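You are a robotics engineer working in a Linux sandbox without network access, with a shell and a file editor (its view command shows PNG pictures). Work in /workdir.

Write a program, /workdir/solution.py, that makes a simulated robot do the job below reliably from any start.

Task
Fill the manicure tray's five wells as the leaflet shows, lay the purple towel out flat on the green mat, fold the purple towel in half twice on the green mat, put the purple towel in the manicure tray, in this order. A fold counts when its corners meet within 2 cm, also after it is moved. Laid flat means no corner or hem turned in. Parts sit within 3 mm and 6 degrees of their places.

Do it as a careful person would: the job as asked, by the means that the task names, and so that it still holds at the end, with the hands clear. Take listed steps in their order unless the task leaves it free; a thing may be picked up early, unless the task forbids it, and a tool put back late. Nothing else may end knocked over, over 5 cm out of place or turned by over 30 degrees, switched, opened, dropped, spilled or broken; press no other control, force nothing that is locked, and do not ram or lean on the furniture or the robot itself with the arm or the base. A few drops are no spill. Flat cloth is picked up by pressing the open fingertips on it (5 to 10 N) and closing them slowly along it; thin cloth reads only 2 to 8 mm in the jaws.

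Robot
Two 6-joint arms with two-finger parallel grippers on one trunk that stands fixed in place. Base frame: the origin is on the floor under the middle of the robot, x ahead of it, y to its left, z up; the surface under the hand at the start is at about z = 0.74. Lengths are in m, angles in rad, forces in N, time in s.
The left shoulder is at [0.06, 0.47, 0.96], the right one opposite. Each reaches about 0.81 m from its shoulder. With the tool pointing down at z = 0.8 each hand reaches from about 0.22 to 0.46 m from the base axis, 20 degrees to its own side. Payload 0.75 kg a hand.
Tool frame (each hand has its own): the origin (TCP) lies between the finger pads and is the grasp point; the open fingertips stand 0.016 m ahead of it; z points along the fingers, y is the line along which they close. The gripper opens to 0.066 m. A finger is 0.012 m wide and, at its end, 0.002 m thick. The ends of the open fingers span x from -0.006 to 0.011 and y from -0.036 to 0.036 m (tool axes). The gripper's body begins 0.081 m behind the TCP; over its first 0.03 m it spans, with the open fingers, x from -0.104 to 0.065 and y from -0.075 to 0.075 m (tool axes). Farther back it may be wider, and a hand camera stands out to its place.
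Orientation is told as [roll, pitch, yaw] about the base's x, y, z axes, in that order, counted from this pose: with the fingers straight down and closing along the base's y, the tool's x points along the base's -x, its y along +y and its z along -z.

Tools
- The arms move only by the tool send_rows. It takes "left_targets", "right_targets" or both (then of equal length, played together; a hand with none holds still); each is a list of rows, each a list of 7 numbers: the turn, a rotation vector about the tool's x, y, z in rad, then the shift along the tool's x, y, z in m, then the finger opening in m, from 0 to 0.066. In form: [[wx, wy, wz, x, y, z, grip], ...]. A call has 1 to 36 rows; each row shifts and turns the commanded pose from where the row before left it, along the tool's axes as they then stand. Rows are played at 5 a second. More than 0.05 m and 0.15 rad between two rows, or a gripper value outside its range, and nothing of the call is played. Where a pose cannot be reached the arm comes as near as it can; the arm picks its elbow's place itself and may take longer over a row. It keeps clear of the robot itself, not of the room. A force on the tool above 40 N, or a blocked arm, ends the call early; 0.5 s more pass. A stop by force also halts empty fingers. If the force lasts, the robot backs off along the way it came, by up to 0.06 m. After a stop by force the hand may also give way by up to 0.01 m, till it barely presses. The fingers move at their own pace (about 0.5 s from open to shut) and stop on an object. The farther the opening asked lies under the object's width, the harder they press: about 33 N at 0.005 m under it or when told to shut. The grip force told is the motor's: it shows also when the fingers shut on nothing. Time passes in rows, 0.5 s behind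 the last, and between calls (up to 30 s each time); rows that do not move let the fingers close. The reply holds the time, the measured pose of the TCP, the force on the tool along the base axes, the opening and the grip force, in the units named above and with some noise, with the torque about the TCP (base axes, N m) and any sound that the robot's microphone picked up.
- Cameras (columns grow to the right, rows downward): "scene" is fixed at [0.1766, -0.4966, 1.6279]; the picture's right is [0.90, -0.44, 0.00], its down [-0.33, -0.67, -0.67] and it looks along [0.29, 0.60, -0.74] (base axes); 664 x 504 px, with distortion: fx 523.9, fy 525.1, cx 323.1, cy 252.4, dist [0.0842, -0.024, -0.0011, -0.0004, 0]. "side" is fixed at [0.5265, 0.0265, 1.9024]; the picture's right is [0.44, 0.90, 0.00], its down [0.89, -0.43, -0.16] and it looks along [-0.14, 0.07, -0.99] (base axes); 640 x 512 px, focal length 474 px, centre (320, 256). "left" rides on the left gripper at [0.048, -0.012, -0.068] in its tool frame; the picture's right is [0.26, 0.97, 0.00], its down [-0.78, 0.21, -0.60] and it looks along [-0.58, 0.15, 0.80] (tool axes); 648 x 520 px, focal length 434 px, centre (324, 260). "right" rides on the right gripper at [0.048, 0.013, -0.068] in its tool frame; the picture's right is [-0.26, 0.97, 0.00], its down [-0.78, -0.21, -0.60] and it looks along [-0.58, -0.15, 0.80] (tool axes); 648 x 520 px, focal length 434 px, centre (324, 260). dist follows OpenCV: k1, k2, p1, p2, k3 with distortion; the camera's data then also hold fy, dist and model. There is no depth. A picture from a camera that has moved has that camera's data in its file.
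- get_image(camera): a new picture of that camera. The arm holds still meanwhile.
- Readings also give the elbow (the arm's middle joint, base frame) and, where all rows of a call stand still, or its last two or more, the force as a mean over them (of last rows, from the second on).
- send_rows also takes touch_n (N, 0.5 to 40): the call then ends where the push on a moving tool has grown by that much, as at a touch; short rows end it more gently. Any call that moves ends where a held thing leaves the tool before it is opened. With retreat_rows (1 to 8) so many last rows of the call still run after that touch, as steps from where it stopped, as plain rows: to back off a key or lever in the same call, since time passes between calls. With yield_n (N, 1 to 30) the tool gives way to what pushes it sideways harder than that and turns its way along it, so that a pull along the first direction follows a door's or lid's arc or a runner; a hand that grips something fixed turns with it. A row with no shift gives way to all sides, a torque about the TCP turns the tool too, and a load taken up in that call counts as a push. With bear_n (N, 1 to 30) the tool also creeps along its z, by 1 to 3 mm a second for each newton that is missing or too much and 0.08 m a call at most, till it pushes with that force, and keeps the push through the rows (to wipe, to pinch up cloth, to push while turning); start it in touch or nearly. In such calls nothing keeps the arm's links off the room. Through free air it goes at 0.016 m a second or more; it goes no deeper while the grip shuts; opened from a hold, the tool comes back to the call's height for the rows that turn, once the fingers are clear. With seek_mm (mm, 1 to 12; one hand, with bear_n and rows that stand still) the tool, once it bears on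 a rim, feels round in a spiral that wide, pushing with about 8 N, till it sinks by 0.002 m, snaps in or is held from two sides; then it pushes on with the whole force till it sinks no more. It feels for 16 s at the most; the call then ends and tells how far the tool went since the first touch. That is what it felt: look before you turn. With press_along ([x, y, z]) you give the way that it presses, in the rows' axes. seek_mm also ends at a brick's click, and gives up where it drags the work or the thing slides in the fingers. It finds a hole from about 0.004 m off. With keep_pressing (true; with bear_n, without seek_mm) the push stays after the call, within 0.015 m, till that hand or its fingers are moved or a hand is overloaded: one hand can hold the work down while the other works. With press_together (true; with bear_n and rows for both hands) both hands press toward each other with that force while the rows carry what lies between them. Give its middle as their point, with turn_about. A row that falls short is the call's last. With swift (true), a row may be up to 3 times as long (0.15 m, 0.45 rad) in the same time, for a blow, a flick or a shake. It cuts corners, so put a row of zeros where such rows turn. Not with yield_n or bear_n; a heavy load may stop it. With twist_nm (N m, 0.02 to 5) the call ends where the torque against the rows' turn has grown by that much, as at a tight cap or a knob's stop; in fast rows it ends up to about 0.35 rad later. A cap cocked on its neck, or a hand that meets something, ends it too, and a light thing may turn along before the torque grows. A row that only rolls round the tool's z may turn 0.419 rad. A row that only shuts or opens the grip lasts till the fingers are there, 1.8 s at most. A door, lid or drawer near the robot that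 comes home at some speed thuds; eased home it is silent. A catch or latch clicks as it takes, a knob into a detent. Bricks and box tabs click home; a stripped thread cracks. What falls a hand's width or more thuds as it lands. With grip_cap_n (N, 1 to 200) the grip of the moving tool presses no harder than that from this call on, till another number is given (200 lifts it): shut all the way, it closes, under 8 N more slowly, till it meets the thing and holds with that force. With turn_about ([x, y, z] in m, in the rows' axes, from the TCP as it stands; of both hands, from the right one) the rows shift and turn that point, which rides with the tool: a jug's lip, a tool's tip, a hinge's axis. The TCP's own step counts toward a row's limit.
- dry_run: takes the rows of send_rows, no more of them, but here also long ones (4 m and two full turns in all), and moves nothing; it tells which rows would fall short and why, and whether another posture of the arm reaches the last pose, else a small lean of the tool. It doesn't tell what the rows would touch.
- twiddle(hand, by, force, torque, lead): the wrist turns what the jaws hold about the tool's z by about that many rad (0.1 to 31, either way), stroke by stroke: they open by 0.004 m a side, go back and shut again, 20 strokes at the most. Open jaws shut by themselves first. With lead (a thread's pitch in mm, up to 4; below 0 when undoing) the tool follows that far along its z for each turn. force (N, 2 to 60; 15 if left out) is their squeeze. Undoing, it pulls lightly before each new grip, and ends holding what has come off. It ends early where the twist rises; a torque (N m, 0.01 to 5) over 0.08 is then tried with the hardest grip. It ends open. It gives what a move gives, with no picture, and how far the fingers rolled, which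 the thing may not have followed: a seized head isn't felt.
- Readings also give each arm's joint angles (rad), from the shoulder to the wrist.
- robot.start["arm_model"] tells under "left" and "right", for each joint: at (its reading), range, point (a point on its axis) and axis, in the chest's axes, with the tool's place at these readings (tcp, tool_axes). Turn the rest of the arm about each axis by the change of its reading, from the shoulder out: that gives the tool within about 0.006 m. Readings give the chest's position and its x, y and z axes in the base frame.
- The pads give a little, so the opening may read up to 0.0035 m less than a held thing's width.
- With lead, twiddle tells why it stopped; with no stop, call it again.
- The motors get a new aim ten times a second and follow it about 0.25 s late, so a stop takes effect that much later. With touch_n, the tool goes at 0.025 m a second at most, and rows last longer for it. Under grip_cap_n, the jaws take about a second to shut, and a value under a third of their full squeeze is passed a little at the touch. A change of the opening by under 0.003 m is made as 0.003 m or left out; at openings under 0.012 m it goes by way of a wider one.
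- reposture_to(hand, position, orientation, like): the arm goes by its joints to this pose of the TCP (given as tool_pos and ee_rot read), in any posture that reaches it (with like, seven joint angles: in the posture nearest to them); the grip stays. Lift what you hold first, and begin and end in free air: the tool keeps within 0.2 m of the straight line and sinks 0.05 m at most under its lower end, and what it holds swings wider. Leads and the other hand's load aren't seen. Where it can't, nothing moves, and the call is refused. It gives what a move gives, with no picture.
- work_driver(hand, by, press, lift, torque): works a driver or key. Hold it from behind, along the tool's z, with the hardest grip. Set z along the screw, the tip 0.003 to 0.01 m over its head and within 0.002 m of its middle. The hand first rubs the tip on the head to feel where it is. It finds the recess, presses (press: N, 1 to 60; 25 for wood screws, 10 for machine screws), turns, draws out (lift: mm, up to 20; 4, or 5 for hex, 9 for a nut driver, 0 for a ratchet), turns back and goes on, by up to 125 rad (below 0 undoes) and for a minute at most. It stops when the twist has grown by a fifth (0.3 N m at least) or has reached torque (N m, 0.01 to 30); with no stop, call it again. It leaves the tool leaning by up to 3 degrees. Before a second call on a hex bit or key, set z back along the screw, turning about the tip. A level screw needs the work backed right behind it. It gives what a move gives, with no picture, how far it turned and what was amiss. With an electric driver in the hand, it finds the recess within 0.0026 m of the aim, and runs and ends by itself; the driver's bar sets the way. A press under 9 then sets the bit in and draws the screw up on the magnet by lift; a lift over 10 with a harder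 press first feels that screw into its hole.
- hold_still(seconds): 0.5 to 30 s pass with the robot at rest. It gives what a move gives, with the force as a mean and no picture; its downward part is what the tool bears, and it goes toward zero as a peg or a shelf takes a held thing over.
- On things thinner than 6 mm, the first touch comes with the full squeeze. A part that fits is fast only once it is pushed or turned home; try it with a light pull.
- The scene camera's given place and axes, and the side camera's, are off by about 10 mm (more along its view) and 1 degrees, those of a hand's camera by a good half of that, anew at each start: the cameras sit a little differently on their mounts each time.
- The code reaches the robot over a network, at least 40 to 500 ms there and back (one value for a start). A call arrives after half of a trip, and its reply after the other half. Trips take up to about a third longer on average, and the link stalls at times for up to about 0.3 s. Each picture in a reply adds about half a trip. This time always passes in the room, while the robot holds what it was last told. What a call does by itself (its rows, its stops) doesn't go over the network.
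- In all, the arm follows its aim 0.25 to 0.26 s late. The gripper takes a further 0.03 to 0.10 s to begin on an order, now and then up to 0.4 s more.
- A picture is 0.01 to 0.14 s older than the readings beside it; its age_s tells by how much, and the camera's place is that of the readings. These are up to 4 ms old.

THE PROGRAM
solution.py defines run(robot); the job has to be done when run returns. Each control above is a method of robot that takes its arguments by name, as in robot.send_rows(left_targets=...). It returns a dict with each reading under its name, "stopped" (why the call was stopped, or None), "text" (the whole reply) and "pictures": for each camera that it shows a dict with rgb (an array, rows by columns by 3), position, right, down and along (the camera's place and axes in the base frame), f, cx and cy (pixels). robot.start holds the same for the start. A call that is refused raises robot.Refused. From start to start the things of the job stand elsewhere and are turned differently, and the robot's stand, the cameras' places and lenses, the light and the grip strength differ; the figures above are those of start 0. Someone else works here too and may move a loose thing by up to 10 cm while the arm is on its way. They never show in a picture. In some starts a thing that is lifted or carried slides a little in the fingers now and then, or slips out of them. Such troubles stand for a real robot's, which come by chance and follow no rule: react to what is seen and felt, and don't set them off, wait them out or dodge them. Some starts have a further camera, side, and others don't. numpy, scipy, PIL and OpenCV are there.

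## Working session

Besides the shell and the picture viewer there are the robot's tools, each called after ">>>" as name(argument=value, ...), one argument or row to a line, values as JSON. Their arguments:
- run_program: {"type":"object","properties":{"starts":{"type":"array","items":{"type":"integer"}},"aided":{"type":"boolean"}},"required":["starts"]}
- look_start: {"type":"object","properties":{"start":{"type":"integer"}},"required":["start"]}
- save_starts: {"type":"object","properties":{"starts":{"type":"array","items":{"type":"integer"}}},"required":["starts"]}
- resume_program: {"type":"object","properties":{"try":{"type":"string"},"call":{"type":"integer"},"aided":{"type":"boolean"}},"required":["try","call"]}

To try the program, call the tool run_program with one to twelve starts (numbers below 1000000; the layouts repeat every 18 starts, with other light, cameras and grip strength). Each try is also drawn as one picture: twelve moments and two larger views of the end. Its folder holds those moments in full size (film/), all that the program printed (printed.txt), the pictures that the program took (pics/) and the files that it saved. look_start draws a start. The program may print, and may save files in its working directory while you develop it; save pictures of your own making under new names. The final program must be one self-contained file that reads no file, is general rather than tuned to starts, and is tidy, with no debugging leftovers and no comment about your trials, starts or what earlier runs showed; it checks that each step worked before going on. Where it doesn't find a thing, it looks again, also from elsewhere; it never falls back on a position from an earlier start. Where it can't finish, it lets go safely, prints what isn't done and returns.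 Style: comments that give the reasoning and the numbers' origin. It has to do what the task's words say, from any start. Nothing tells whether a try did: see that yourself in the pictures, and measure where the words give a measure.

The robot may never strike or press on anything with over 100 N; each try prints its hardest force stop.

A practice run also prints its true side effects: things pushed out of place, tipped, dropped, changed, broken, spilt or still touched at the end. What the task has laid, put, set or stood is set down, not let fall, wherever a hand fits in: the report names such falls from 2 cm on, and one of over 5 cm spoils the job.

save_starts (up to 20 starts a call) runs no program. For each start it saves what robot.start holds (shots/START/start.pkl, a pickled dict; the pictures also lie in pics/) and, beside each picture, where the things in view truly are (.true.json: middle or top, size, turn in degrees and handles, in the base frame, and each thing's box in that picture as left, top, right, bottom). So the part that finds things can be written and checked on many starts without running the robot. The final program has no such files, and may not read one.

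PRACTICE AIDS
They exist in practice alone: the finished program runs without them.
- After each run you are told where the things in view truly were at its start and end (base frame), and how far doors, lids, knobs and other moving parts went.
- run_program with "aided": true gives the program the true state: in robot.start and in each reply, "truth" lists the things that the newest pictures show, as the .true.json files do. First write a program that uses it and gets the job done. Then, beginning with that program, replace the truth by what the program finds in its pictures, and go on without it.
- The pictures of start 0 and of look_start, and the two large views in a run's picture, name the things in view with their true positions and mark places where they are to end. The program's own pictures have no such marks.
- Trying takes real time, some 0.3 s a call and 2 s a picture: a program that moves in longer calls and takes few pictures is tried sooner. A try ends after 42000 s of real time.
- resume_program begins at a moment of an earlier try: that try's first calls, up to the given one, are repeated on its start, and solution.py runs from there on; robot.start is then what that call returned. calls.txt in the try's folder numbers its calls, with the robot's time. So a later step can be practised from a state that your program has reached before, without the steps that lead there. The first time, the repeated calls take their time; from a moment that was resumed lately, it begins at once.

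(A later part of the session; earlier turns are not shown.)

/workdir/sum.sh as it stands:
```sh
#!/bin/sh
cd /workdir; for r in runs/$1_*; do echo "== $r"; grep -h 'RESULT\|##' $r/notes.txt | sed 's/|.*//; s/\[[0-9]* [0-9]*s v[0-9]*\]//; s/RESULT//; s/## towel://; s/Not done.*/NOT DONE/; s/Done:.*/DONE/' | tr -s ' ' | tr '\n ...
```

>>> run_program(
  starts=[72,78,79,85,69,71,73,76,81,70,74,68],
  aided=true,
)

```text
start 72: the program ran to its end; ended at 2518 s after 1308 calls; force stops 0; side effects: none; picture: runs/100_start72/film.png
truly, at the start (base frame, m): manicure tray middle [0.509, 0.556, 0.751], turned 1.0 degrees; red polish bottle middle [0.284, 0.594, 0.775], turned -90.0 degrees; remover bottle middle [0.324, 0.476, 0.789], turned 83.0 degrees; cuticle cream jar middle [0.293, 0.659, 0.76], turned -99.0 degrees; pink polish bottle middle [0.36, -0.203, 0.775], turned -47.0 degrees; nail buffer block middle [0.399, -0.117, 0.785], turned -106.0 degrees; purple towel middle [0.526, -0.167, 0.762], its own corners [[0.409, -0.086, 0.764], [0.471, -0.21, 0.743], [0.602, -0.267, 0.743], [0.54, -0.022, 0.747]], 29% lying open; green mat top [0.461, 0.17, 0.743], turned 90.0 degrees; manicure tray top [0.478, 0.555, 0.746], turned 91.0 degrees
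truly, at the end (base frame, m): manicure tray middle [0.508, 0.556, 0.751], turned 1.0 degrees; red polish bottle middle [0.612, 0.502, 0.783], turned -91.0 degrees; remover bottle middle [0.609, 0.658, 0.797], turned -90.0 degrees; cuticle cream jar middle [0.611, 0.555, 0.768], turned -142.0 degrees; pink polish bottle middle [0.613, 0.455, 0.783], turned -87.0 degrees; nail buffer block middle [0.61, 0.607, 0.793], turned 91.0 degrees; purple towel middle [0.486, 0.553, 0.758], its own corners [[0.413, 0.461, 0.752], [0.415, 0.453, 0.757], [0.405, 0.465, 0.772], [0.411, 0.469, 0.749]], 26% lying open; green mat top [0.461, 0.17, 0.743], turned 90.0 degrees; manicure tray top [0.476, 0.555, 0.746], turned 91.0 degrees; white round bead middle [0.456, -0.44, 0.753], turned -90.0 degrees; purple round bead middle [0.406, -0.49, 0.753], turned -90.0 degrees; black round bead middle [0.456, -0.49, 0.753], turned -90.0 degrees; gold flat bead middle [0.506, -0.44, 0.75], turned -90.0 degrees; red round bead middle [0.506, -0.49, 0.753], turned -90.0 degrees; charm pin middle [0.476, -0.59, 0.813], turned -90.0 degrees; charm ring middle [0.506, -0.69, 0.762], turned -90.0 degrees
[1308 2518s v323] end real 10184 cpu 111 MB 299

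start 78: the program ran to its end; ended at 2550 s after 1275 calls; force stops 0; side effects: none; picture: runs/100_start78/film.png
truly, at the start (base frame, m): manicure tray middle [0.542, 0.469, 0.751], turned -6.0 degrees; red polish bottle middle [0.256, 0.12, 0.775], turned -103.0 degrees; remover bottle middle [0.283, 0.452, 0.789], turned 62.0 degrees; cuticle cream jar middle [0.313, 0.575, 0.76], turned 128.0 degrees; pink polish bottle middle [0.38, -0.342, 0.775], turned -55.0 degrees; nail buffer block middle [0.339, -0.242, 0.785], turned 118.0 degrees; purple towel middle [0.555, -0.341, 0.762], its own corners [[0.488, -0.229, 0.743], [0.509, -0.388, 0.743], [0.622, -0.448, 0.743], [0.632, -0.204, 0.743]], 29% lying open; green mat top [0.461, 0.07, 0.743], turned 90.0 degrees; manicure tray top [0.511, 0.472, 0.746], turned 84.0 degrees
truly, at the end (base frame, m): manicure tray middle [0.537, 0.467, 0.751], turned -4.0 degrees; red polish bottle middle [0.636, 0.404, 0.783], turned -93.0 degrees; remover bottle middle [0.647, 0.56, 0.797], turned -91.0 degrees; cuticle cream jar middle [0.641, 0.457, 0.768], turned 49.0 degrees; pink polish bottle middle [0.633, 0.357, 0.783], turned -94.0 degrees; nail buffer block middle [0.644, 0.51, 0.793], turned 86.0 degrees; purple towel middle [0.517, 0.467, 0.758], its own corners [[0.43, 0.386, 0.753], [0.421, 0.388, 0.765], [0.422, 0.404, 0.773], [0.435, 0.39, 0.749]], 27% lying open; manicure tray top [0.506, 0.469, 0.746], turned 86.0 degrees; white round bead middle [0.456, -0.54, 0.753], turned -90.0 degrees; purple round bead middle [0.406, -0.59, 0.753], turned -90.0 degrees; gold flat bead middle [0.506, -0.54, 0.75], turned -90.0 degrees; black round bead middle [0.456, -0.59, 0.753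], turned -90.0 degrees; red round bead middle [0.506, -0.59, 0.753], turned -90.0 degrees; charm pin middle [0.476, -0.69, 0.813], turned -90.0 degrees
[1275 2550s v345] end real 10417 cpu 116 MB 296

start 79: the program ran to its end; ended at 2331 s after 1120 calls; force stops 0; side effects: none; picture: runs/100_start79/film.png
truly, at the start (base frame, m): manicure tray middle [0.541, 0.471, 0.751], turned -14.0 degrees; red polish bottle middle [0.299, 0.57, 0.775], turned -10.0 degrees; remover bottle middle [0.32, 0.38, 0.789], turned 49.0 degrees; cuticle cream jar middle [0.29, 0.475, 0.76], turned -85.0 degrees; pink polish bottle middle [0.323, -0.321, 0.775], turned 51.0 degrees; nail buffer block middle [0.353, -0.196, 0.785], turned 99.0 degrees; purple towel middle [0.542, -0.259, 0.763], its own corners [[0.503, -0.16, 0.746], [0.503, -0.293, 0.742], [0.581, -0.371, 0.743], [0.605, -0.119, 0.746]], 27% lying open; green mat top [0.461, 0.07, 0.743], turned 90.0 degrees; manicure tray top [0.51, 0.479, 0.746], turned 76.0 degrees
truly, at the end (base frame, m): manicure tray middle [0.542, 0.472, 0.751], turned -14.0 degrees; red polish bottle middle [0.627, 0.393, 0.783], turned -103.0 degrees; remover bottle middle [0.666, 0.544, 0.797], turned -106.0 degrees; cuticle cream jar middle [0.64, 0.443, 0.768], turned 168.0 degrees; pink polish bottle middle [0.616, 0.346, 0.783], turned -104.0 degrees; nail buffer block middle [0.654, 0.495, 0.793], turned 166.0 degrees; purple towel middle [0.402, -0.011, 0.755], its own corners [[0.327, -0.102, 0.746], [0.321, -0.093, 0.765], [0.333, -0.108, 0.76], [0.35, -0.108, 0.754]], 27% lying open; green mat top [0.461, 0.07, 0.743], turned 90.0 degrees; manicure tray top [0.511, 0.479, 0.746], turned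 76.0 degrees; white round bead middle [0.456, -0.54, 0.753], turned -90.0 degrees; purple round bead middle [0.406, -0.59, 0.753], turned -90.0 degrees; gold flat bead middle [0.506, -0.54, 0.75], turned -90.0 degrees; black round bead middle [0.456, -0.59, 0.753], turned -90.0 degrees; red round bead middle [0.506, -0.59, 0.753], turned -90.0 degrees; charm pin middle [0.476, -0.69, 0.813], turned -90.0 degrees
[1120 2331s v308] end real 9100 cpu 103 MB 298

start 85: the program ran to its end; ended at 2152 s after 1190 calls; force stops 0; side effects: none; picture: runs/100_start85/film.png
truly, at the start (base frame, m): manicure tray middle [0.521, 0.48, 0.751], turned -82.0 degrees; red polish bottle middle [0.27, 0.36, 0.775], turned 84.0 degrees; remover bottle middle [0.325, 0.565, 0.789], turned 120.0 degrees; cuticle cream jar middle [0.282, 0.463, 0.76], turned 67.0 degrees; pink polish bottle middle [0.278, -0.228, 0.775], turned 115.0 degrees; nail buffer block middle [0.346, -0.292, 0.785], turned 177.0 degrees; purple towel middle [0.545, -0.335, 0.763], its own corners [[0.472, -0.248, 0.743], [0.511, -0.378, 0.742], [0.634, -0.431, 0.743], [0.551, -0.276, 0.775]], 26% lying open; green mat top [0.461, 0.07, 0.743], turned 90.0 degrees; manicure tray top [0.516, 0.511, 0.746], turned 8.0 degrees
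truly, at the end (base frame, m): manicure tray middle [0.522, 0.48, 0.751], turned -82.0 degrees; red polish bottle middle [0.48, 0.37, 0.783], turned -171.0 degrees; remover bottle middle [0.635, 0.392, 0.797], turned -172.0 degrees; cuticle cream jar middle [0.533, 0.377, 0.768], turned 74.0 degrees; pink polish bottle middle [0.434, 0.363, 0.783], turned -171.0 degrees; purple towel middle [0.391, 0.187, 0.756], its own corners [[0.323, 0.094, 0.746], [0.332, 0.083, 0.76], [0.34, 0.088, 0.766], [0.321, 0.11, 0.746]], 26% lying open; white round bead middle [0.456, -0.54, 0.753], turned -90.0 degrees; purple round bead middle [0.406, -0.59, 0.753], turned -90.0 degrees; gold flat bead middle [0.506, -0.54, 0.75], turned -90.0 degrees; black round bead middle [0.456, -0.59, 0.753], turned -90.0 degrees; red round bead middle [0.506, -0.59, 0.753], turned -90.0 degrees; charm pin middle [0.476, -0.69, 0.813], turned -90.0 degrees
[1190 2152s v317] end real 9514 cpu 114 MB 299

start 69: the program ran to its end; ended at 2396 s after 1311 calls; force stops 0; side effects: none; picture: runs/100_start69/film.png
truly, at the start (base frame, m): manicure tray middle [0.522, 0.473, 0.751], turned 172.0 degrees; red polish bottle middle [0.322, 0.372, 0.775], turned -60.0 degrees; remover bottle middle [0.292, 0.452, 0.789], turned -9.0 degrees; cuticle cream jar middle [0.322, 0.545, 0.76], turned -109.0 degrees; pink polish bottle middle [0.326, -0.284, 0.775], turned 171.0 degrees; nail buffer block middle [0.392, -0.31, 0.785], turned -172.0 degrees; purple towel middle [0.491, -0.273, 0.761], its own corners [[0.459, -0.168, 0.743], [0.411, -0.281, 0.743], [0.554, -0.377, 0.743], [0.524, -0.225, 0.775]], 28% lying open; green mat top [0.461, 0.07, 0.743], turned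 90.0 degrees; manicure tray top [0.553, 0.469, 0.746], turned -98.0 degrees
truly, at the end (base frame, m): manicure tray middle [0.523, 0.474, 0.751], turned 171.0 degrees; red polish bottle middle [0.43, 0.545, 0.783], turned 82.0 degrees; remover bottle middle [0.407, 0.39, 0.797], turned 81.0 degrees; cuticle cream jar middle [0.422, 0.493, 0.768], turned 138.0 degrees; pink polish bottle middle [0.437, 0.592, 0.783], turned 81.0 degrees; nail buffer block middle [0.414, 0.439, 0.793], turned -9.0 degrees; purple towel middle [0.386, -0.015, 0.755], its own corners [[0.325, -0.102, 0.773], [0.331, -0.105, 0.746], [0.323, -0.109, 0.752], [0.313, -0.118, 0.751]], 28% lying open; green mat top [0.461, 0.07, 0.743], turned 90.0 degrees; manicure tray top [0.555, 0.469, 0.746], turned -99.0 degrees; white round bead middle [0.456, -0.54, 0.753], turned -90.0 degrees; purple round bead middle [0.406, -0.59, 0.753], turned -90.0 degrees; gold flat bead middle [0.506, -0.54, 0.75], turned -90.0 degrees; black round bead middle [0.456, -0.59, 0.753], turned -90.0 degrees; red round bead middle [0.506, -0.59, 0.753], turned -90.0 degrees; charm pin middle [0.476, -0.69, 0.813], turned -90.0 degrees
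[1311 2396s v343] end real 10268 cpu 127 MB 297

start 71: the program ran to its end; ended at 2148 s after 1215 calls; force stops 0; side effects: none; picture: runs/100_start71/film.png
truly, at the start (base frame, m): manicure tray middle [0.526, 0.468, 0.751], turned 2.0 degrees; red polish bottle middle [0.261, 0.183, 0.775], turned 16.0 degrees; remover bottle middle [0.276, 0.395, 0.789], turned 6.0 degrees; cuticle cream jar middle [0.335, 0.494, 0.76], turned -112.0 degrees; pink polish bottle middle [0.328, -0.236, 0.775], turned -59.0 degrees; nail buffer block middle [0.252, -0.176, 0.785], turned -8.0 degrees; purple towel middle [0.544, -0.262, 0.763], its own corners [[0.491, -0.159, 0.746], [0.502, -0.307, 0.743], [0.608, -0.383, 0.743], [0.601, -0.116, 0.746]], 29% lying open; green mat top [0.461, 0.07, 0.743], turned 90.0 degrees; manicure tray top [0.495, 0.467, 0.746], turned 92.0 degrees
truly, at the end (base frame, m): manicure tray middle [0.525, 0.468, 0.751], turned 2.0 degrees; red polish bottle middle [0.63, 0.415, 0.783], turned -89.0 degrees; remover bottle middle [0.624, 0.571, 0.797], turned -88.0 degrees; cuticle cream jar middle [0.628, 0.469, 0.768], turned 143.0 degrees; pink polish bottle middle [0.631, 0.368, 0.783], turned -88.0 degrees; nail buffer block middle [0.626, 0.521, 0.793], turned -178.0 degrees; purple towel middle [0.476, 0.052, 0.75], its own corners [[0.305, -0.025, 0.746], [0.534, 0.29, 0.747], [0.354, 0.126, 0.746], [0.55, -0.186, 0.743]], 60% lying open; green mat top [0.461, 0.07, 0.743], turned 90.0 degrees; manicure tray top [0.493, 0.466, 0.746], turned 92.0 degrees; white round bead middle [0.456, -0.54, 0.753], turned -90.0 degrees; purple round bead middle [0.406, -0.59, 0.753], turned -90.0 degrees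; black round bead middle [0.456, -0.59, 0.753], turned -90.0 degrees; red round bead middle [0.506, -0.59, 0.753], turned -90.0 degrees; charm pin middle [0.476, -0.69, 0.813], turned -90.0 degrees
[1215 2148s v345] end real 6204 cpu 109 MB 292

start 73: the program ran to its end; ended at 2170 s after 998 calls; force stops 0; side effects: none; picture: runs/100_start73/film.png
truly, at the start (base frame, m): manicure tray middle [0.589, 0.523, 0.751], turned -87.0 degrees; red polish bottle middle [0.311, 0.205, 0.775], turned -32.0 degrees; remover bottle middle [0.377, 0.581, 0.789], turned -172.0 degrees; cuticle cream jar middle [0.407, 0.425, 0.76], turned -20.0 degrees; pink polish bottle middle [0.452, -0.171, 0.775], turned -108.0 degrees; nail buffer block middle [0.334, -0.275, 0.785], turned -67.0 degrees; purple towel middle [0.592, -0.272, 0.762], its own corners [[0.569, -0.169, 0.743], [0.538, -0.306, 0.743], [0.638, -0.395, 0.743], [0.665, -0.134, 0.743]], 29% lying open; green mat top [0.511, 0.12, 0.743], turned 90.0 degrees; manicure tray top [0.587, 0.554, 0.746], turned 3.0 degrees
truly, at the end (base frame, m): manicure tray middle [0.588, 0.523, 0.751], turned -87.0 degrees; red polish bottle middle [0.537, 0.418, 0.783], turned 180.0 degrees; remover bottle middle [0.693, 0.425, 0.797], turned -178.0 degrees; cuticle cream jar middle [0.59, 0.42, 0.768], turned -17.0 degrees; pink polish bottle middle [0.49, 0.416, 0.783], turned -176.0 degrees; nail buffer block middle [0.643, 0.422, 0.793], turned -88.0 degrees; purple towel middle [0.498, 0.038, 0.766], its own corners [[0.504, 0.014, 0.746], [0.484, 0.023, 0.748], [0.478, 0.035, 0.746], [0.478, 0.02, 0.749]], 20% lying open; green mat top [0.511, 0.12, 0.743], turned 90.0 degrees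; manicure tray top [0.587, 0.555, 0.746], turned 3.0 degrees; purple round bead middle [0.456, -0.54, 0.753], turned -90.0 degrees; white round bead middle [0.506, -0.49, 0.753], turned -90.0 degrees; black round bead middle [0.506, -0.54, 0.753], turned -90.0 degrees; gold flat bead middle [0.556, -0.49, 0.75], turned -90.0 degrees; red round bead middle [0.556, -0.54, 0.753], turned -90.0 degrees; manicure tray leaflet middle [0.845, 0.157, 0.873], turned -90.0 degrees; charm pin middle [0.526, -0.64, 0.813], turned -90.0 degrees
[998 2170s v269] end real 8303 cpu 88 MB 291

start 76: the program ran to its end; ended at 2404 s after 1180 calls; force stops 0; side effects: none; picture: runs/100_start76/film.png
truly, at the start (base frame, m): manicure tray middle [0.643, 0.521, 0.751], turned 1.0 degrees; red polish bottle middle [0.382, 0.398, 0.775], turned -11.0 degrees; remover bottle middle [0.32, 0.488, 0.789], turned 163.0 degrees; cuticle cream jar middle [0.37, 0.597, 0.76], turned -46.0 degrees; pink polish bottle middle [0.311, -0.007, 0.775], turned -2.0 degrees; nail buffer block middle [0.411, -0.158, 0.785], turned 40.0 degrees; purple towel middle [0.596, -0.218, 0.762], its own corners [[0.514, -0.136, 0.743], [0.57, -0.274, 0.743], [0.688, -0.318, 0.743], [0.594, -0.163, 0.791]], 25% lying open; green mat top [0.511, 0.12, 0.743], turned 90.0 degrees; manicure tray top [0.612, 0.521, 0.746], turned 91.0 degrees
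truly, at the end (base frame, m): manicure tray middle [0.642, 0.522, 0.751], turned 0.0 degrees; red polish bottle middle [0.746, 0.465, 0.783], turned -89.0 degrees; remover bottle middle [0.745, 0.622, 0.797], turned -89.0 degrees; cuticle cream jar middle [0.746, 0.519, 0.768], turned 164.0 degrees; pink polish bottle middle [0.746, 0.418, 0.783], turned -89.0 degrees; nail buffer block middle [0.745, 0.571, 0.793], turned 90.0 degrees; purple towel middle [0.434, 0.238, 0.755], its own corners [[0.379, 0.133, 0.759], [0.383, 0.144, 0.751], [0.359, 0.14, 0.746], [0.354, 0.15, 0.76]], 28% lying open; green mat top [0.511, 0.12, 0.743], turned 90.0 degrees; manicure tray top [0.611, 0.521, 0.746], turned 90.0 degrees; white round bead middle [0.506, -0.49, 0.753], turned -90.0 degrees; purple round bead middle [0.456, -0.54, 0.753], turned -90.0 degrees; black round bead middle [0.506, -0.54, 0.753], turned -90.0 degrees; gold flat bead middle [0.556, -0.49, 0.75], turned -90.0 degrees; red round bead middle [0.556, -0.54, 0.753], turned -90.0 degrees; charm pin middle [0.526, -0.64, 0.813], turned -90.0 degrees
[1180 2404s v299] end real 10579 cpu 95 MB 291

start 81: the program ran to its end; ended at 2343 s after 1055 calls; force stops 0; side effects: none; picture: runs/100_start81/film.png
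truly, at the start (base frame, m): manicure tray middle [0.643, 0.477, 0.751], turned 88.0 degrees; red polish bottle middle [0.306, 0.2, 0.775], turned 3.0 degrees; remover bottle middle [0.329, 0.36, 0.789], turned 120.0 degrees; cuticle cream jar middle [0.427, 0.437, 0.76], turned -6.0 degrees; pink polish bottle middle [0.309, -0.164, 0.775], turned -20.0 degrees; nail buffer block middle [0.462, -0.227, 0.785], turned 54.0 degrees; purple towel middle [0.57, -0.345, 0.762], its own corners [[0.508, -0.251, 0.743], [0.527, -0.393, 0.743], [0.651, -0.448, 0.743], [0.59, -0.195, 0.743]], 29% lying open; green mat top [0.511, 0.07, 0.743], turned 90.0 degrees; manicure tray top [0.642, 0.446, 0.746], turned 178.0 degrees
truly, at the end (base frame, m): manicure tray middle [0.643, 0.477, 0.751], turned 88.0 degrees; red polish bottle middle [0.702, 0.579, 0.783], turned -4.0 degrees; remover bottle middle [0.546, 0.583, 0.797], turned -1.0 degrees; cuticle cream jar middle [0.649, 0.58, 0.768], turned -113.0 degrees; pink polish bottle middle [0.75, 0.577, 0.783], turned -4.0 degrees; nail buffer block middle [0.596, 0.581, 0.793], turned 176.0 degrees; purple towel middle [0.424, 0.194, 0.755], its own corners [[0.357, 0.091, 0.746], [0.353, 0.107, 0.769], [0.378, 0.09, 0.762], [0.369, 0.091, 0.752]], 26% lying open; green mat top [0.511, 0.07, 0.743], turned 90.0 degrees; manicure tray top [0.643, 0.446, 0.746], turned 178.0 degrees; white round bead middle [0.506, -0.54, 0.753], turned -90.0 degrees; purple round bead middle [0.456, -0.59, 0.753], turned -90.0 degrees; black round bead middle [0.506, -0.59, 0.753], turned -90.0 degrees; gold flat bead middle [0.556, -0.54, 0.75], turned -90.0 degrees; red round bead middle [0.556, -0.59, 0.753], turned -90.0 degrees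; charm pin middle [0.526, -0.69, 0.813], turned -90.0 degrees
[1055 2343s v299] end real 9297 cpu 103 MB 291

start 70: the program ran to its end; ended at 2127 s after 1360 calls; force stops 7, the hardest at 47 N; side effects: man towel on the floor; picture: runs/100_start70/film.png
truly, at the start (base frame, m): manicure tray middle [0.585, 0.473, 0.751], turned -15.0 degrees; red polish bottle middle [0.379, 0.5, 0.775], turned -113.0 degrees; remover bottle middle [0.307, 0.198, 0.789], turned 140.0 degrees; cuticle cream jar middle [0.366, 0.579, 0.76], turned -63.0 degrees; pink polish bottle middle [0.342, -0.302, 0.775], turned 91.0 degrees; nail buffer block middle [0.433, -0.309, 0.785], turned -53.0 degrees; purple towel middle [0.59, -0.288, 0.762], its own corners [[0.543, -0.188, 0.743], [0.554, -0.319, 0.742], [0.666, -0.39, 0.743], [0.61, -0.231, 0.778]], 26% lying open; green mat top [0.511, 0.07, 0.743], turned 90.0 degrees; manicure tray top [0.555, 0.481, 0.746], turned 75.0 degrees
truly, at the end (base frame, m): manicure tray middle [0.585, 0.472, 0.751], turned -15.0 degrees; red polish bottle middle [0.671, 0.392, 0.783], turned -106.0 degrees; remover bottle middle [0.71, 0.542, 0.797], turned -105.0 degrees; cuticle cream jar middle [0.684, 0.444, 0.768], turned -167.0 degrees; pink polish bottle middle [0.658, 0.346, 0.783], turned -104.0 degrees; nail buffer block middle [0.697, 0.494, 0.793], turned -102.0 degrees; purple towel middle [0.245, 0.029, 0.037], its own corners [[0.197, 0.058, 0.049], [0.326, -0.121, 0.003], [0.196, -0.099, 0.055], [0.299, 0.197, 0.009]], 35% lying open; green mat top [0.511, 0.07, 0.743], turned 90.0 degrees; manicure tray top [0.555, 0.48, 0.746], turned 75.0 degrees; white round bead middle [0.506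, -0.54, 0.753], turned -90.0 degrees; purple round bead middle [0.456, -0.59, 0.753], turned -90.0 degrees; black round bead middle [0.506, -0.59, 0.753], turned -90.0 degrees; gold flat bead middle [0.556, -0.54, 0.75], turned -90.0 degrees; red round bead middle [0.556, -0.59, 0.753], turned -90.0 degrees; charm pin middle [0.526, -0.69, 0.813], turned -90.0 degrees
[1360 2126s v640] end real 8734 cpu 145 MB 408

start 74: the program ran to its end; ended at 2140 s after 1172 calls; force stops 0; side effects: none; picture: runs/100_start74/film.png
truly, at the start (base frame, m): manicure tray middle [0.6, 0.459, 0.751], turned 2.0 degrees; red polish bottle middle [0.36, 0.207, 0.775], turned -31.0 degrees; remover bottle middle [0.385, 0.361, 0.789], turned 8.0 degrees; cuticle cream jar middle [0.405, 0.465, 0.76], turned -149.0 degrees; pink polish bottle middle [0.385, -0.377, 0.775], turned -110.0 degrees; nail buffer block middle [0.378, -0.27, 0.785], turned 90.0 degrees; purple towel middle [0.584, -0.3, 0.762], its own corners [[0.534, -0.203, 0.743], [0.549, -0.337, 0.742], [0.652, -0.415, 0.743], [0.621, -0.148, 0.747]], 28% lying open; green mat top [0.561, 0.07, 0.743], turned 90.0 degrees; manicure tray top [0.568, 0.458, 0.746], turned 92.0 degrees
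truly, at the end (base frame, m): manicure tray middle [0.595, 0.458, 0.751], turned 3.0 degrees; red polish bottle middle [0.701, 0.408, 0.783], turned -86.0 degrees; remover bottle middle [0.693, 0.563, 0.797], turned -88.0 degrees; cuticle cream jar middle [0.699, 0.461, 0.768], turned 79.0 degrees; pink polish bottle middle [0.704, 0.361, 0.783], turned -87.0 degrees; nail buffer block middle [0.696, 0.514, 0.793], turned -87.0 degrees; purple towel middle [0.469, 0.196, 0.755], its own corners [[0.402, 0.11, 0.751], [0.398, 0.087, 0.746], [0.4, 0.105, 0.772], [0.411, 0.114, 0.746]], 27% lying open; green mat top [0.561, 0.07, 0.743], turned 90.0 degrees; manicure tray top [0.564, 0.456, 0.746], turned 93.0 degrees; purple round bead middle [0.506, -0.59, 0.753], turned -90.0 degrees; white round bead middle [0.556, -0.54, 0.753], turned -90.0 degrees; black round bead middle [0.556, -0.59, 0.753], turned -90.0 degrees; gold flat bead middle [0.606, -0.54, 0.75], turned -90.0 degrees; red round bead middle [0.606, -0.59, 0.753], turned -90.0 degrees
[1172 2140s v303] end real 9417 cpu 97 MB 299

start 68: the program ran to its end; ended at 2299 s after 1228 calls; force stops 0; side effects: none; picture: runs/100_start68/film.png
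truly, at the start (base frame, m): manicure tray middle [0.622, 0.486, 0.751], turned -1.0 degrees; red polish bottle middle [0.429, 0.402, 0.775], turned -76.0 degrees; remover bottle middle [0.407, 0.501, 0.789], turned -88.0 degrees; cuticle cream jar middle [0.383, 0.57, 0.76], turned 36.0 degrees; pink polish bottle middle [0.448, -0.327, 0.775], turned 31.0 degrees; nail buffer block middle [0.394, -0.244, 0.785], turned 72.0 degrees; purple towel middle [0.644, -0.326, 0.763], its own corners [[0.585, -0.236, 0.751], [0.62, -0.361, 0.742], [0.73, -0.436, 0.743], [0.671, -0.18, 0.743]], 26% lying open; green mat top [0.561, 0.07, 0.743], turned 90.0 degrees; manicure tray top [0.59, 0.486, 0.746], turned 89.0 degrees
truly, at the end (base frame, m): manicure tray middle [0.621, 0.485, 0.751], turned -1.0 degrees; red polish bottle middle [0.723, 0.427, 0.783], turned -91.0 degrees; remover bottle middle [0.726, 0.583, 0.797], turned -91.0 degrees; cuticle cream jar middle [0.723, 0.481, 0.768], turned -35.0 degrees; pink polish bottle middle [0.722, 0.38, 0.783], turned -86.0 degrees; nail buffer block middle [0.725, 0.534, 0.793], turned -1.0 degrees; purple towel middle [0.465, 0.19, 0.755], its own corners [[0.407, 0.087, 0.763], [0.415, 0.093, 0.751], [0.388, 0.097, 0.747], [0.389, 0.1, 0.762]], 28% lying open; green mat top [0.561, 0.07, 0.743], turned 90.0 degrees; manicure tray top [0.589, 0.486, 0.746], turned 89.0 degrees; purple round bead middle [0.506, -0.59, 0.753], turned -90.0 degrees; white round bead middle [0.556, -0.54, 0.753], turned -90.0 degrees; black round bead middle [0.556, -0.59, 0.753], turned -90.0 degrees; red round bead middle [0.606, -0.59, 0.753], turned -90.0 degrees
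[1228 2299s v321] end real 9967 cpu 105 MB 299
```

```bash
cd /workdir; cat sum.sh; cat runs/100_start*/notes.txt | grep '##' | sed 's/^\[[^]]*\] //' | cut -c1-80 | sort | uniq -c | sort -rn; for s in runs/100_*; do echo $s F $(grep -c 'RESULT F' $s/notes.txt) f1 $(grep -c 'RESULT fold1' $s/notes.txt) f2 $(grep -c 'RESULT fold2' $s/notes.txt) slid $(grep 'RESULT slid' $s/notes.txt | sed 's/.*SPREAD \([0-9]*\).*/\1/' | tr '\n' ' ') lifts $(grep 'RESULT \(stow\|even\)' $s/notes.txt | sed 's/.*RESULT \(.\).*SPREAD \([0-9]*\).*/\1\2/' | tr '\n' ' '); done
```

```text
#!/bin/sh
cd /workdir; for r in runs/$1_*; do echo "== $r"; grep -h 'RESULT\|##' $r/notes.txt | sed 's/|.*//; s/\[[0-9]* [0-9]*s v[0-9]*\]//; s/RESULT//; s/## towel://; s/Not done.*/NOT DONE/; s/Done:.*/DONE/' | tr -s ' ' | tr '\n' ';' | sed 's/ hand /\n /g' | cut -c1-420; echo; done
     21 ## it does not lie neatly folded
     20 ## the towel is not in the fingers
     12 ## cream jar: the jaws closed on nothing
      5 ## the move was stopped: stopped in row 9 (right hand): the force on the tool pa
      4 ## its corners cannot be made out
      1 ## the move was stopped: stopped in row 6 (right hand): the held thing left the 
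      1 ## the move was stopped: stopped in row 16 (left hand): the held thing left the 
      1 ## the move was stopped: stopped in row 12 (right hand): the force on the tool p
      1 ## the move was stopped: stopped in row 10 (right hand): the force on the tool p
      1 ## that part of the towel is out of reach
      1 ## pink polish: the move was stopped: stopped in row 9 (right hand): the held th
      1 ## pink polish: the move was stopped: stopped in row 1 (right hand): the held th
      1 ## its bottom layer was left behind
      1 ## it would not hang by one corner
      1 ## cream jar: it is no longer where it was
runs/100_start68 F 5 f1 5 f2 2 slid lifts
runs/100_start69 F 4 f1 4 f2 3 slid 19 16 lifts s19 s21
runs/100_start70 F 0 f1 0 f2 0 slid lifts
runs/100_start71 F 0 f1 0 f2 0 slid lifts
runs/100_start72 F 5 f1 5 f2 5 slid 33 18 16 lifts s21 s16
runs/100_start73 F 3 f1 3 f2 1 slid 27 lifts
runs/100_start74 F 4 f1 4 f2 4 slid 17 lifts s26
runs/100_start76 F 4 f1 4 f2 3 slid 19 lifts s21
runs/100_start78 F 4 f1 4 f2 4 slid 21 19 13 19 lifts e20 e19 s18 s20
runs/100_start79 F 3 f1 3 f2 2 slid 14 17 lifts e15 e21 e24
runs/100_start81 F 3 f1 3 f2 3 slid 18 17 30 lifts s15 e19 e19 s21
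runs/100_start85 F 3 f1 3 f2 2 slid 17 16 lifts e22 e23 s28 e29
```

```bash
cd /workdir && grep -v 'CKPT\|reg \|miss' runs/100_start71/notes.txt | sed -n '20,200p' | cut -c1-190 | head -90
```

```text
[174 276s v66] ## cream jar: the jaws closed on nothing
[182 288s v68] locate cream jar [334.5 481.9 740.1] [0.98] err [0.5 0.3 0.1] yaw -159 tilt 0/0
[182 288s v68] plan left lean -0.4 [627.5 472.5 748. ]
[191 301s v70] ## cream jar: the jaws closed on nothing
[199 314s v72] locate cream jar [337.1 474.7 741.5] [0.57] err [4.2 2.2 0.6] yaw -162 tilt 17/0
[199 314s v72] plan left lean -0.4 [627.5 472.5 748. ]
[208 327s v74] ## cream jar: the jaws closed on nothing
[216 339s v76] sweep
[234 365s v88] locate cream jar [319.6 469.4 740. ] [0.98] err [0.3 0.8 0. ] yaw -161 tilt 0/0
[234 365s v88] plan left lean -0.4 [627.8 472.4 748. ]
[243 377s v90] ## cream jar: the jaws closed on nothing
[251 390s v92] locate cream jar [318.9 463.5 739.9] [0.98] err [ 0.6  0.9 -0.1] yaw -161 tilt 0/0
[251 390s v92] plan left lean -0.4 [627.8 472.5 748. ]
[260 402s v94] ## cream jar: the jaws closed on nothing
[268 415s v96] sweep
[286 440s v108] locate cream jar [316.9 441.8 740.1] [0.97] err [0.4 0.2 0.1] yaw -162 tilt 0/0
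[286 440s v108] plan left lean -0.4 [627.8 472.3 748. ]
[295 452s v110] ## cream jar: the jaws closed on nothing
[303 465s v112] sweep
[321 490s v124] locate cream jar [316.9 431.3 739.9] [0.97] err [ 0.3  0.7 -0.1] yaw -162 tilt 0/0
[321 490s v124] plan left lean -0.4 [628.1 471.9 748. ]
[330 502s v126] ## cream jar: the jaws closed on nothing
[338 515s v128] locate cream jar [316.9 431.3 739.9] [0.97] err [ 0.2  0.7 -0.1] yaw -162 tilt 0/0
[338 515s v128] plan left lean -0.4 [628.1 471.9 748. ]
[347 527s v130] ## cream jar: the jaws closed on nothing
[355 540s v132] sweep
[373 564s v144] locate cream jar [314.7 424.2 739.9] [0.97] err [-0.   0.5 -0.1] yaw -162 tilt 0/0
[373 564s v144] plan left lean -0.4 [628.2 472.  748. ]
[382 576s v146] ## cream jar: the jaws closed on nothing
[390 589s v148] locate cream jar [312.1 420.6 739.8] [0.98] err [ 0.3 -0.  -0.2] yaw -161 tilt 0/0
[390 589s v148] plan left lean -0.4 [628.1 472.1 748. ]
[400 602s v150] plan left lean -0.4 [628.1 472.1 748. ]
[422 638s v158] locate cream jar [628.3 472.2 748.1] [1.0] err [-0.3  0.2  0.1] yaw -156 tilt 0/0
[428 656s v161] locate red polish [262.9 184.8 739.1] [0.93] err [ 0.2  0.3 -0.9] yaw 0 tilt 0/0
[428 656s v161] plan left lean -0.2 [629.8 418.7 748. ]
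[438 672s v163] plan left lean -0.2 [629.8 418.7 748. ]
[460 711s v171] locate red polish [630.2 419.1 747.5] [0.93] err [-0.4  1.1 -0.5] yaw 1 tilt 0/0
[464 718s v173] locate pink polish [ 332.  -234.7  738.7] [0.98] err [ 0.6 -0.4 -1.3] yaw -1 tilt 0/0
[464 718s v173] plan right lean 0.4 [340.  80. 743.]
[474 735s v175] plan right lean 0.4 [340.  80. 743.]
[490 766s v179] locate pink polish [339.4  82.  743.1] [0.99] err [-0.5  1.2  0.1] yaw -0 tilt 0/0
[490 766s v179] plan left lean 0.2 [632.  372.6 748. ]
[500 780s v181] plan left lean 0.2 [632.  372.6 748. ]
[522 814s v189] locate pink polish [631.8 371.4 747.6] [0.98] err [ 0.1  0.3 -0.4] yaw 0 tilt 0/0
[526 822s v191] locate remover bottle [623.  573.9 747.7] [0.97] err [-0.8 -0.1  0.2] yaw 4 tilt 0/0
[530 829s v193] locate nail buffer [625.4 524.4 747.2] [0.98] err [-0.6  0.3 -0.9] yaw -0 tilt 0/0
[534 836s v195] locate cream jar [627.9 472.3 748.4] [1.0] err [-0.3  0.3  0.4] yaw -156 tilt 0/0
[538 843s v197] locate red polish [630.  419.3 747.5] [0.91] err [-0.4  1.2 -0.5] yaw 1 tilt 0/0
[542 850s v199] locate pink polish [631.8 371.4 747.4] [0.99] err [ 0.1  0.4 -0.6] yaw 0 tilt 0/0
[551 863s v203] footprint 0.0324 482,-162:68 592,-386:77 603,-116:96 536,-375:106 466,-223:118 656,-242:120 | 491,-159,6 502,-307,3 608,-383,3 601,-116,6 open 0.29 top 79
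[551 863s v203] flat? False [ 507.9 -335.3] [ 701.3 -350.9] [ 602.5 -111.8] [ 510.3 -218.3] [ 4.6 88.3  4.5 30.3]
[569 894s v207] hang right L 0.390 nip [433.2 -26.2 532. ] 427,-37,164 474,-27,413 489,-78,466 401,3,172 open 0.1 top 552
[574 906s v209] footprint 0.1361 571,-749:84 486,-2:93 378,23:97 326,-749:97 441,-178:126 430,27:136 548,-458:149 | 415,28,6 422,-204,104 492,-190,132 374,26,10 open 0.24 top 245
[595 943s v213] hang left L 0.481 nip [422.6  27.3 541.8] 362,-3,313 413,79,75 467,6,188 416,33,553 open 0.13 top 562
[600 954s v215] footprint 0.1463 525,895:64 413,14:95 296,102:111 340,819:116 531,213:127 | 386,133,34 414,8,6 449,86,12 428,216,285 open 0.29 top 293
[617 993s v217] footprint 0.0525 345,120:96 512,283:103 531,-192:109 551,-61:117 553,-158:127 425,-126:131 | 340,119,6 524,-193,3 549,-75,21 507,281,6 open 0.47 top 39
[620 996s v219] footprint 0.0520 346,120:98 512,283:103 526,-191:108 549,-61:122 424,-126:131 | 340,119,6 524,-193,3 549,-75,21 507,281,6 open 0.47 top 39
[620 996s v219] free_hem None
[620 996s v219] flat? False [ 355.1 -196.6] [ 547.3 -207.2] [518.5 301.7] [341.8 279.1] [ 97.6  25.   19.4 127.1]
[631 1018s v219] ## the towel is not in the fingers
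[638 1031s v221] footprint 0.0509 543,-133:91 346,120:99 510,283:103 551,-57:125 462,-157:125 420,-120:132 | 340,119,6 524,-193,3 549,-75,21 507,281,6 open 0.47 top 39
[642 1041s v223] footprint 0.0526 346,120:99 516,-199:100 512,283:106 540,264:117 420,-120:132 545,-164:134 544,-59:136 | 340,119,6 524,-193,3 549,-75,21 507,281,6 open 0.47 top 39
[645 1045s v225] footprint 0.0524 346,120:100 510,283:106 526,-191:108 541,264:115 421,-122:131 545,-63:132 | 340,119,6 524,-193,3 549,-75,21 507,281,6 open 0.47 top 39
[645 1045s v225] flat? False [ 349.9 -193.3] [ 546.8 -203.8] [528.4 298.5] [344.4 281.9] [100.2  22.4  19.6 127. ]
[656 1065s v225] ## the towel is not in the fingers
[663 1078s v227] footprint 0.0508 547,-135:80 345,120:96 508,283:104 543,261:116 460,-154:126 549,-53:131 421,-122:131 | 340,119,6 524,-193,3 549,-75,21 507,281,6 open 0.47 top 39
[667 1088s v229] footprint 0.0526 345,120:96 518,-199:98 508,283:105 541,263:114 421,-122:131 545,-166:132 545,-61:132 | 340,119,6 524,-193,3 549,-75,21 507,281,6 open 0.47 top 39
[670 1091s v231] footprint 0.0524 345,120:97 510,283:105 526,-191:107 541,264:115 420,-120:131 545,-63:134 | 340,119,6 524,-193,3 549,-75,21 507,281,6 open 0.47 top 39
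[670 1091s v231] flat? False [ 349.1 -193.8] [ 546.5 -204. ] [496.7 312.2] [343.6 282.1] [101.1  22.4  30.4 128. ]
[681 1112s v231] ## the towel is not in the fingers
[688 1125s v233] footprint 0.0507 547,-131:85 346,119:99 510,283:103 543,261:115 458,-153:126 551,-57:128 420,-120:132 | 340,119,6 524,-193,3 549,-75,21 507,281,6 open 0.47 top 39
[692 1135s v235] footprint 0.0527 518,-199:99 346,120:99 510,283:105 541,263:115 421,-122:131 545,-168:132 545,-61:132 | 340,119,6 524,-193,3 549,-75,21 507,281,6 open 0.47 top 39
[695 1139s v237] footprint 0.0523 346,120:99 512,283:106 526,-191:108 541,262:115 421,-123:129 544,-59:130 | 340,119,6 524,-193,3 549,-75,21 507,281,6 open 0.47 top 39
[695 1139s v237] flat? False [ 350.1 -194.1] [ 546.3 -207. ] [527.1 299.3] [344.3 281.8] [ 99.3  24.3  20.  127. ]
[706 1163s v237] ## the towel is not in the fingers
[713 1175s v239] footprint 0.0508 545,-133:86 346,120:98 510,283:104 456,-153:125 551,-59:127 420,-118:132 | 340,119,6 524,-193,3 549,-75,21 507,281,6 open 0.47 top 39
[717 1186s v241] footprint 0.0525 346,120:99 518,-199:100 510,283:106 541,264:113 545,-166:131 421,-122:131 544,-59:136 | 340,119,6 524,-193,3 549,-75,21 507,281,6 open 0.47 top 39
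[720 1189s v243] footprint 0.0524 346,120:100 510,283:106 526,-191:109 541,264:114 421,-122:131 545,-63:134 | 340,119,6 524,-193,3 549,-75,21 507,281,6 open 0.47 top 39
[720 1189s v243] flat? False [ 350.  -193.3] [ 546.6 -203.7] [528.4 299.1] [344.3 282. ] [100.2  22.8  19.5 127.4]
[731 1209s v243] ## the towel is not in the fingers
[738 1222s v245] footprint 0.0508 547,-133:83 346,121:100 510,283:104 541,263:118 456,-153:125 551,-57:128 420,-118:132 | 340,119,6 524,-193,3 549,-75,21 507,281,6 open 0.47 top 39
[742 1232s v247] footprint 0.0526 518,-199:99 346,122:100 512,283:105 541,263:114 545,-59:130 420,-120:131 | 340,119,6 524,-193,3 549,-75,21 507,281,6 open 0.47 top 39
[745 1236s v249] footprint 0.0524 346,122:100 512,283:104 526,-191:106 420,-120:131 545,-63:133 | 340,119,6 524,-193,3 549,-75,21 507,281,6 open 0.47 top 39
[745 1236s v249] flat? False [ 349.9 -193.3] [ 546.  -203.7] [528.2 299.1] [344.4 282. ] [100.2  22.4  19.4 127.1]
[756 1256s v249] ## the towel is not in the fingers
[763 1269s v251] footprint 0.0509 545,-133:86 346,120:98 512,283:105 462,-157:124 551,-57:129 420,-118:134 | 340,119,6 524,-193,3 549,-75,21 507,281,6 open 0.47 top 39
[767 1279s v253] footprint 0.0527 346,119:98 518,-199:99 512,283:105 541,264:115 420,-120:132 544,-59:136 | 340,119,6 524,-193,3 549,-75,21 507,281,6 open 0.47 top 39
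[770 1282s v255] footprint 0.0524 346,120:99 510,283:105 526,-191:107 541,264:116 421,-122:131 545,-63:135 | 340,119,6 524,-193,3 549,-75,21 507,281,6 open 0.47 top 39
[770 1282s v255] flat? False [ 349.9 -193.3] [ 546.5 -203.6] [493.5 312. ] [344.4 282.1] [100.2  21.7  31.3 127.1]
[781 1302s v255] ## the towel is not in the fingers
```

```bash
cd /workdir && grep -c 'closed on nothing' runs/100*/notes.txt; grep -c 'not in the fingers' runs/100*/notes.txt
```

```text
runs/100_start68/notes.txt:0
runs/100_start69/notes.txt:0
runs/100_start70/notes.txt:0
runs/100_start71/notes.txt:12
runs/100_start72/notes.txt:0
runs/100_start73/notes.txt:0
runs/100_start74/notes.txt:0
runs/100_start76/notes.txt:0
runs/100_start78/notes.txt:0
runs/100_start79/notes.txt:0
runs/100_start81/notes.txt:0
runs/100_start85/notes.txt:0
runs/100_start68/notes.txt:0
runs/100_start69/notes.txt:0
runs/100_start70/notes.txt:3
runs/100_start71/notes.txt:13
runs/100_start72/notes.txt:0
runs/100_start73/notes.txt:2
runs/100_start74/notes.txt:1
runs/100_start76/notes.txt:0
runs/100_start78/notes.txt:0
runs/100_start79/notes.txt:1
runs/100_start81/notes.txt:0
runs/100_start85/notes.txt:0
```

```bash
cd /workdir && grep -v 'CKPT\|reg ' runs/100_start71/notes.txt | awk -F'[][ ]' '($2>=160 && $2<=212) || ($2>=551 && $2<=660)' | grep -v 'footprint\|flat?' | cut -c1-170
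```

```text
[165 264s v64] locate cream jar [334.6 481.9 740.1] [0.99] err [0.5 0.3 0.1] yaw -159 tilt 0/0
[165 264s v64] plan left lean -0.4 [627.6 472.5 748. ]
[168 269s v65] expect [0.99] miss [ 1.3 11.8  7.9 -1.2  0.1 -6.7]
[173 273s v66] expect [0.99] miss [ 2.4  1.6  4.  -0.8 -1.   0. ]
[174 276s v66] ## cream jar: the jaws closed on nothing
[182 288s v68] locate cream jar [334.5 481.9 740.1] [0.98] err [0.5 0.3 0.1] yaw -159 tilt 0/0
[182 288s v68] plan left lean -0.4 [627.5 472.5 748. ]
[185 293s v69] expect [0.98] miss [ 6.  11.8 11.9 -2.5  0.3 -5.6]
[190 298s v70] expect [0.98] miss [ 0.5 -2.5 -2.4 -0.2 -0.   0.1]
[191 301s v70] ## cream jar: the jaws closed on nothing
[199 314s v72] locate cream jar [337.1 474.7 741.5] [0.57] err [4.2 2.2 0.6] yaw -162 tilt 17/0
[199 314s v72] plan left lean -0.4 [627.5 472.5 748. ]
[202 320s v73] expect [0.57] miss [-0.5 12.   6.1 -2.  -2.3 -5.4]
[207 324s v74] expect [0.57] miss [-1.2 -2.  -6.5 -0.3 -1.   0.2]
[208 327s v74] ## cream jar: the jaws closed on nothing
[559 878s v203]    down r w50.6 nip[ 539 -359    5] miss[ -2  -1 -10] 
[560 882s v203]    shut r w8.8 nip[ 545 -343    6] miss[ -6   8 -11] 
[561 884s v203]    up r w7.3 nip[ 536 -339   38] miss[ 2  3 10] 
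[569 894s v207] hang right L 0.390 nip [433.2 -26.2 532. ] 427,-37,164 474,-27,413 489,-78,466 401,3,172 open 0.1 top 552
[581 918s v209]    down l w37.0 nip[382  14  -8] miss[1 0 1] 
[582 921s v209]    shut l w4.8 nip[392   0 -10] miss[ 2 -2  3] 
[583 923s v209]    up l w4.8 nip[381   1  39] miss[12 -3  8] 
[585 927s v209]    open r w24.4 nip[ 434 -272   49] miss[-4 -1 -6] 
[595 943s v213] hang left L 0.481 nip [422.6  27.3 541.8] 362,-3,313 413,79,75 467,6,188 416,33,553 open 0.13 top 562
[606 963s v215]    down r w37.4 nip[418  32   6] miss[ -5  -6 -14] 
[607 966s v215]    shut r w4.2 nip[419  49   6] miss[-10  -4 -14] 
[608 968s v215]    up r w4.0 nip[407  38  32] miss[ 1  6 15] 
[610 974s v215]    stretched l w4.6 nip[227 263 293] miss[ 3 -1 -4] r w4.0 nip[ 231 -183  287] miss[-1  1  1] 
[611 980s v215]    draped l w4.6 nip[515 257  34] miss[  8   5 -11] r w4.0 nip[ 522 -181   29] miss[ 1 -1 -6] 
[612 982s v215]    open l w22.7 nip[516 257  34] miss[  7   5 -10] r w22.0 nip[ 522 -181   29] miss[ 1 -1 -6] 
[620 996s v219] free_hem None
[629 1012s v219]    down l w51.7 nip[362 116  -2] miss[-1  1  0] 
[630 1016s v219]    shut l w0.0 nip[384 115  -5] miss[ 1 -1  3] 
[631 1018s v219]    up l w0.0 nip[378 114  48] miss[8 0 1] 
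[631 1018s v219] ## the towel is not in the fingers
[632 1020s v219]    open l w18.0 nip[377 116  48] miss[ 9 -2  1] r w65.8 nip[ 330 -371  254] miss[-3  0  0] 
[654 1060s v225]    down l w49.1 nip[360 117  -3] miss[0 0 1] 
[655 1063s v225]    shut l w0.0 nip[382 115  -6] miss[ 3 -1  4] 
[656 1065s v225]    up l w0.0 nip[375 116  45] miss[11 -1  5] 
[656 1065s v225] ## the towel is not in the fingers
[657 1066s v225]    open l w18.0 nip[374 115  45] miss[12 -1  5] r w65.8 nip[ 330 -371  255] miss[-3  0 -1] 
```

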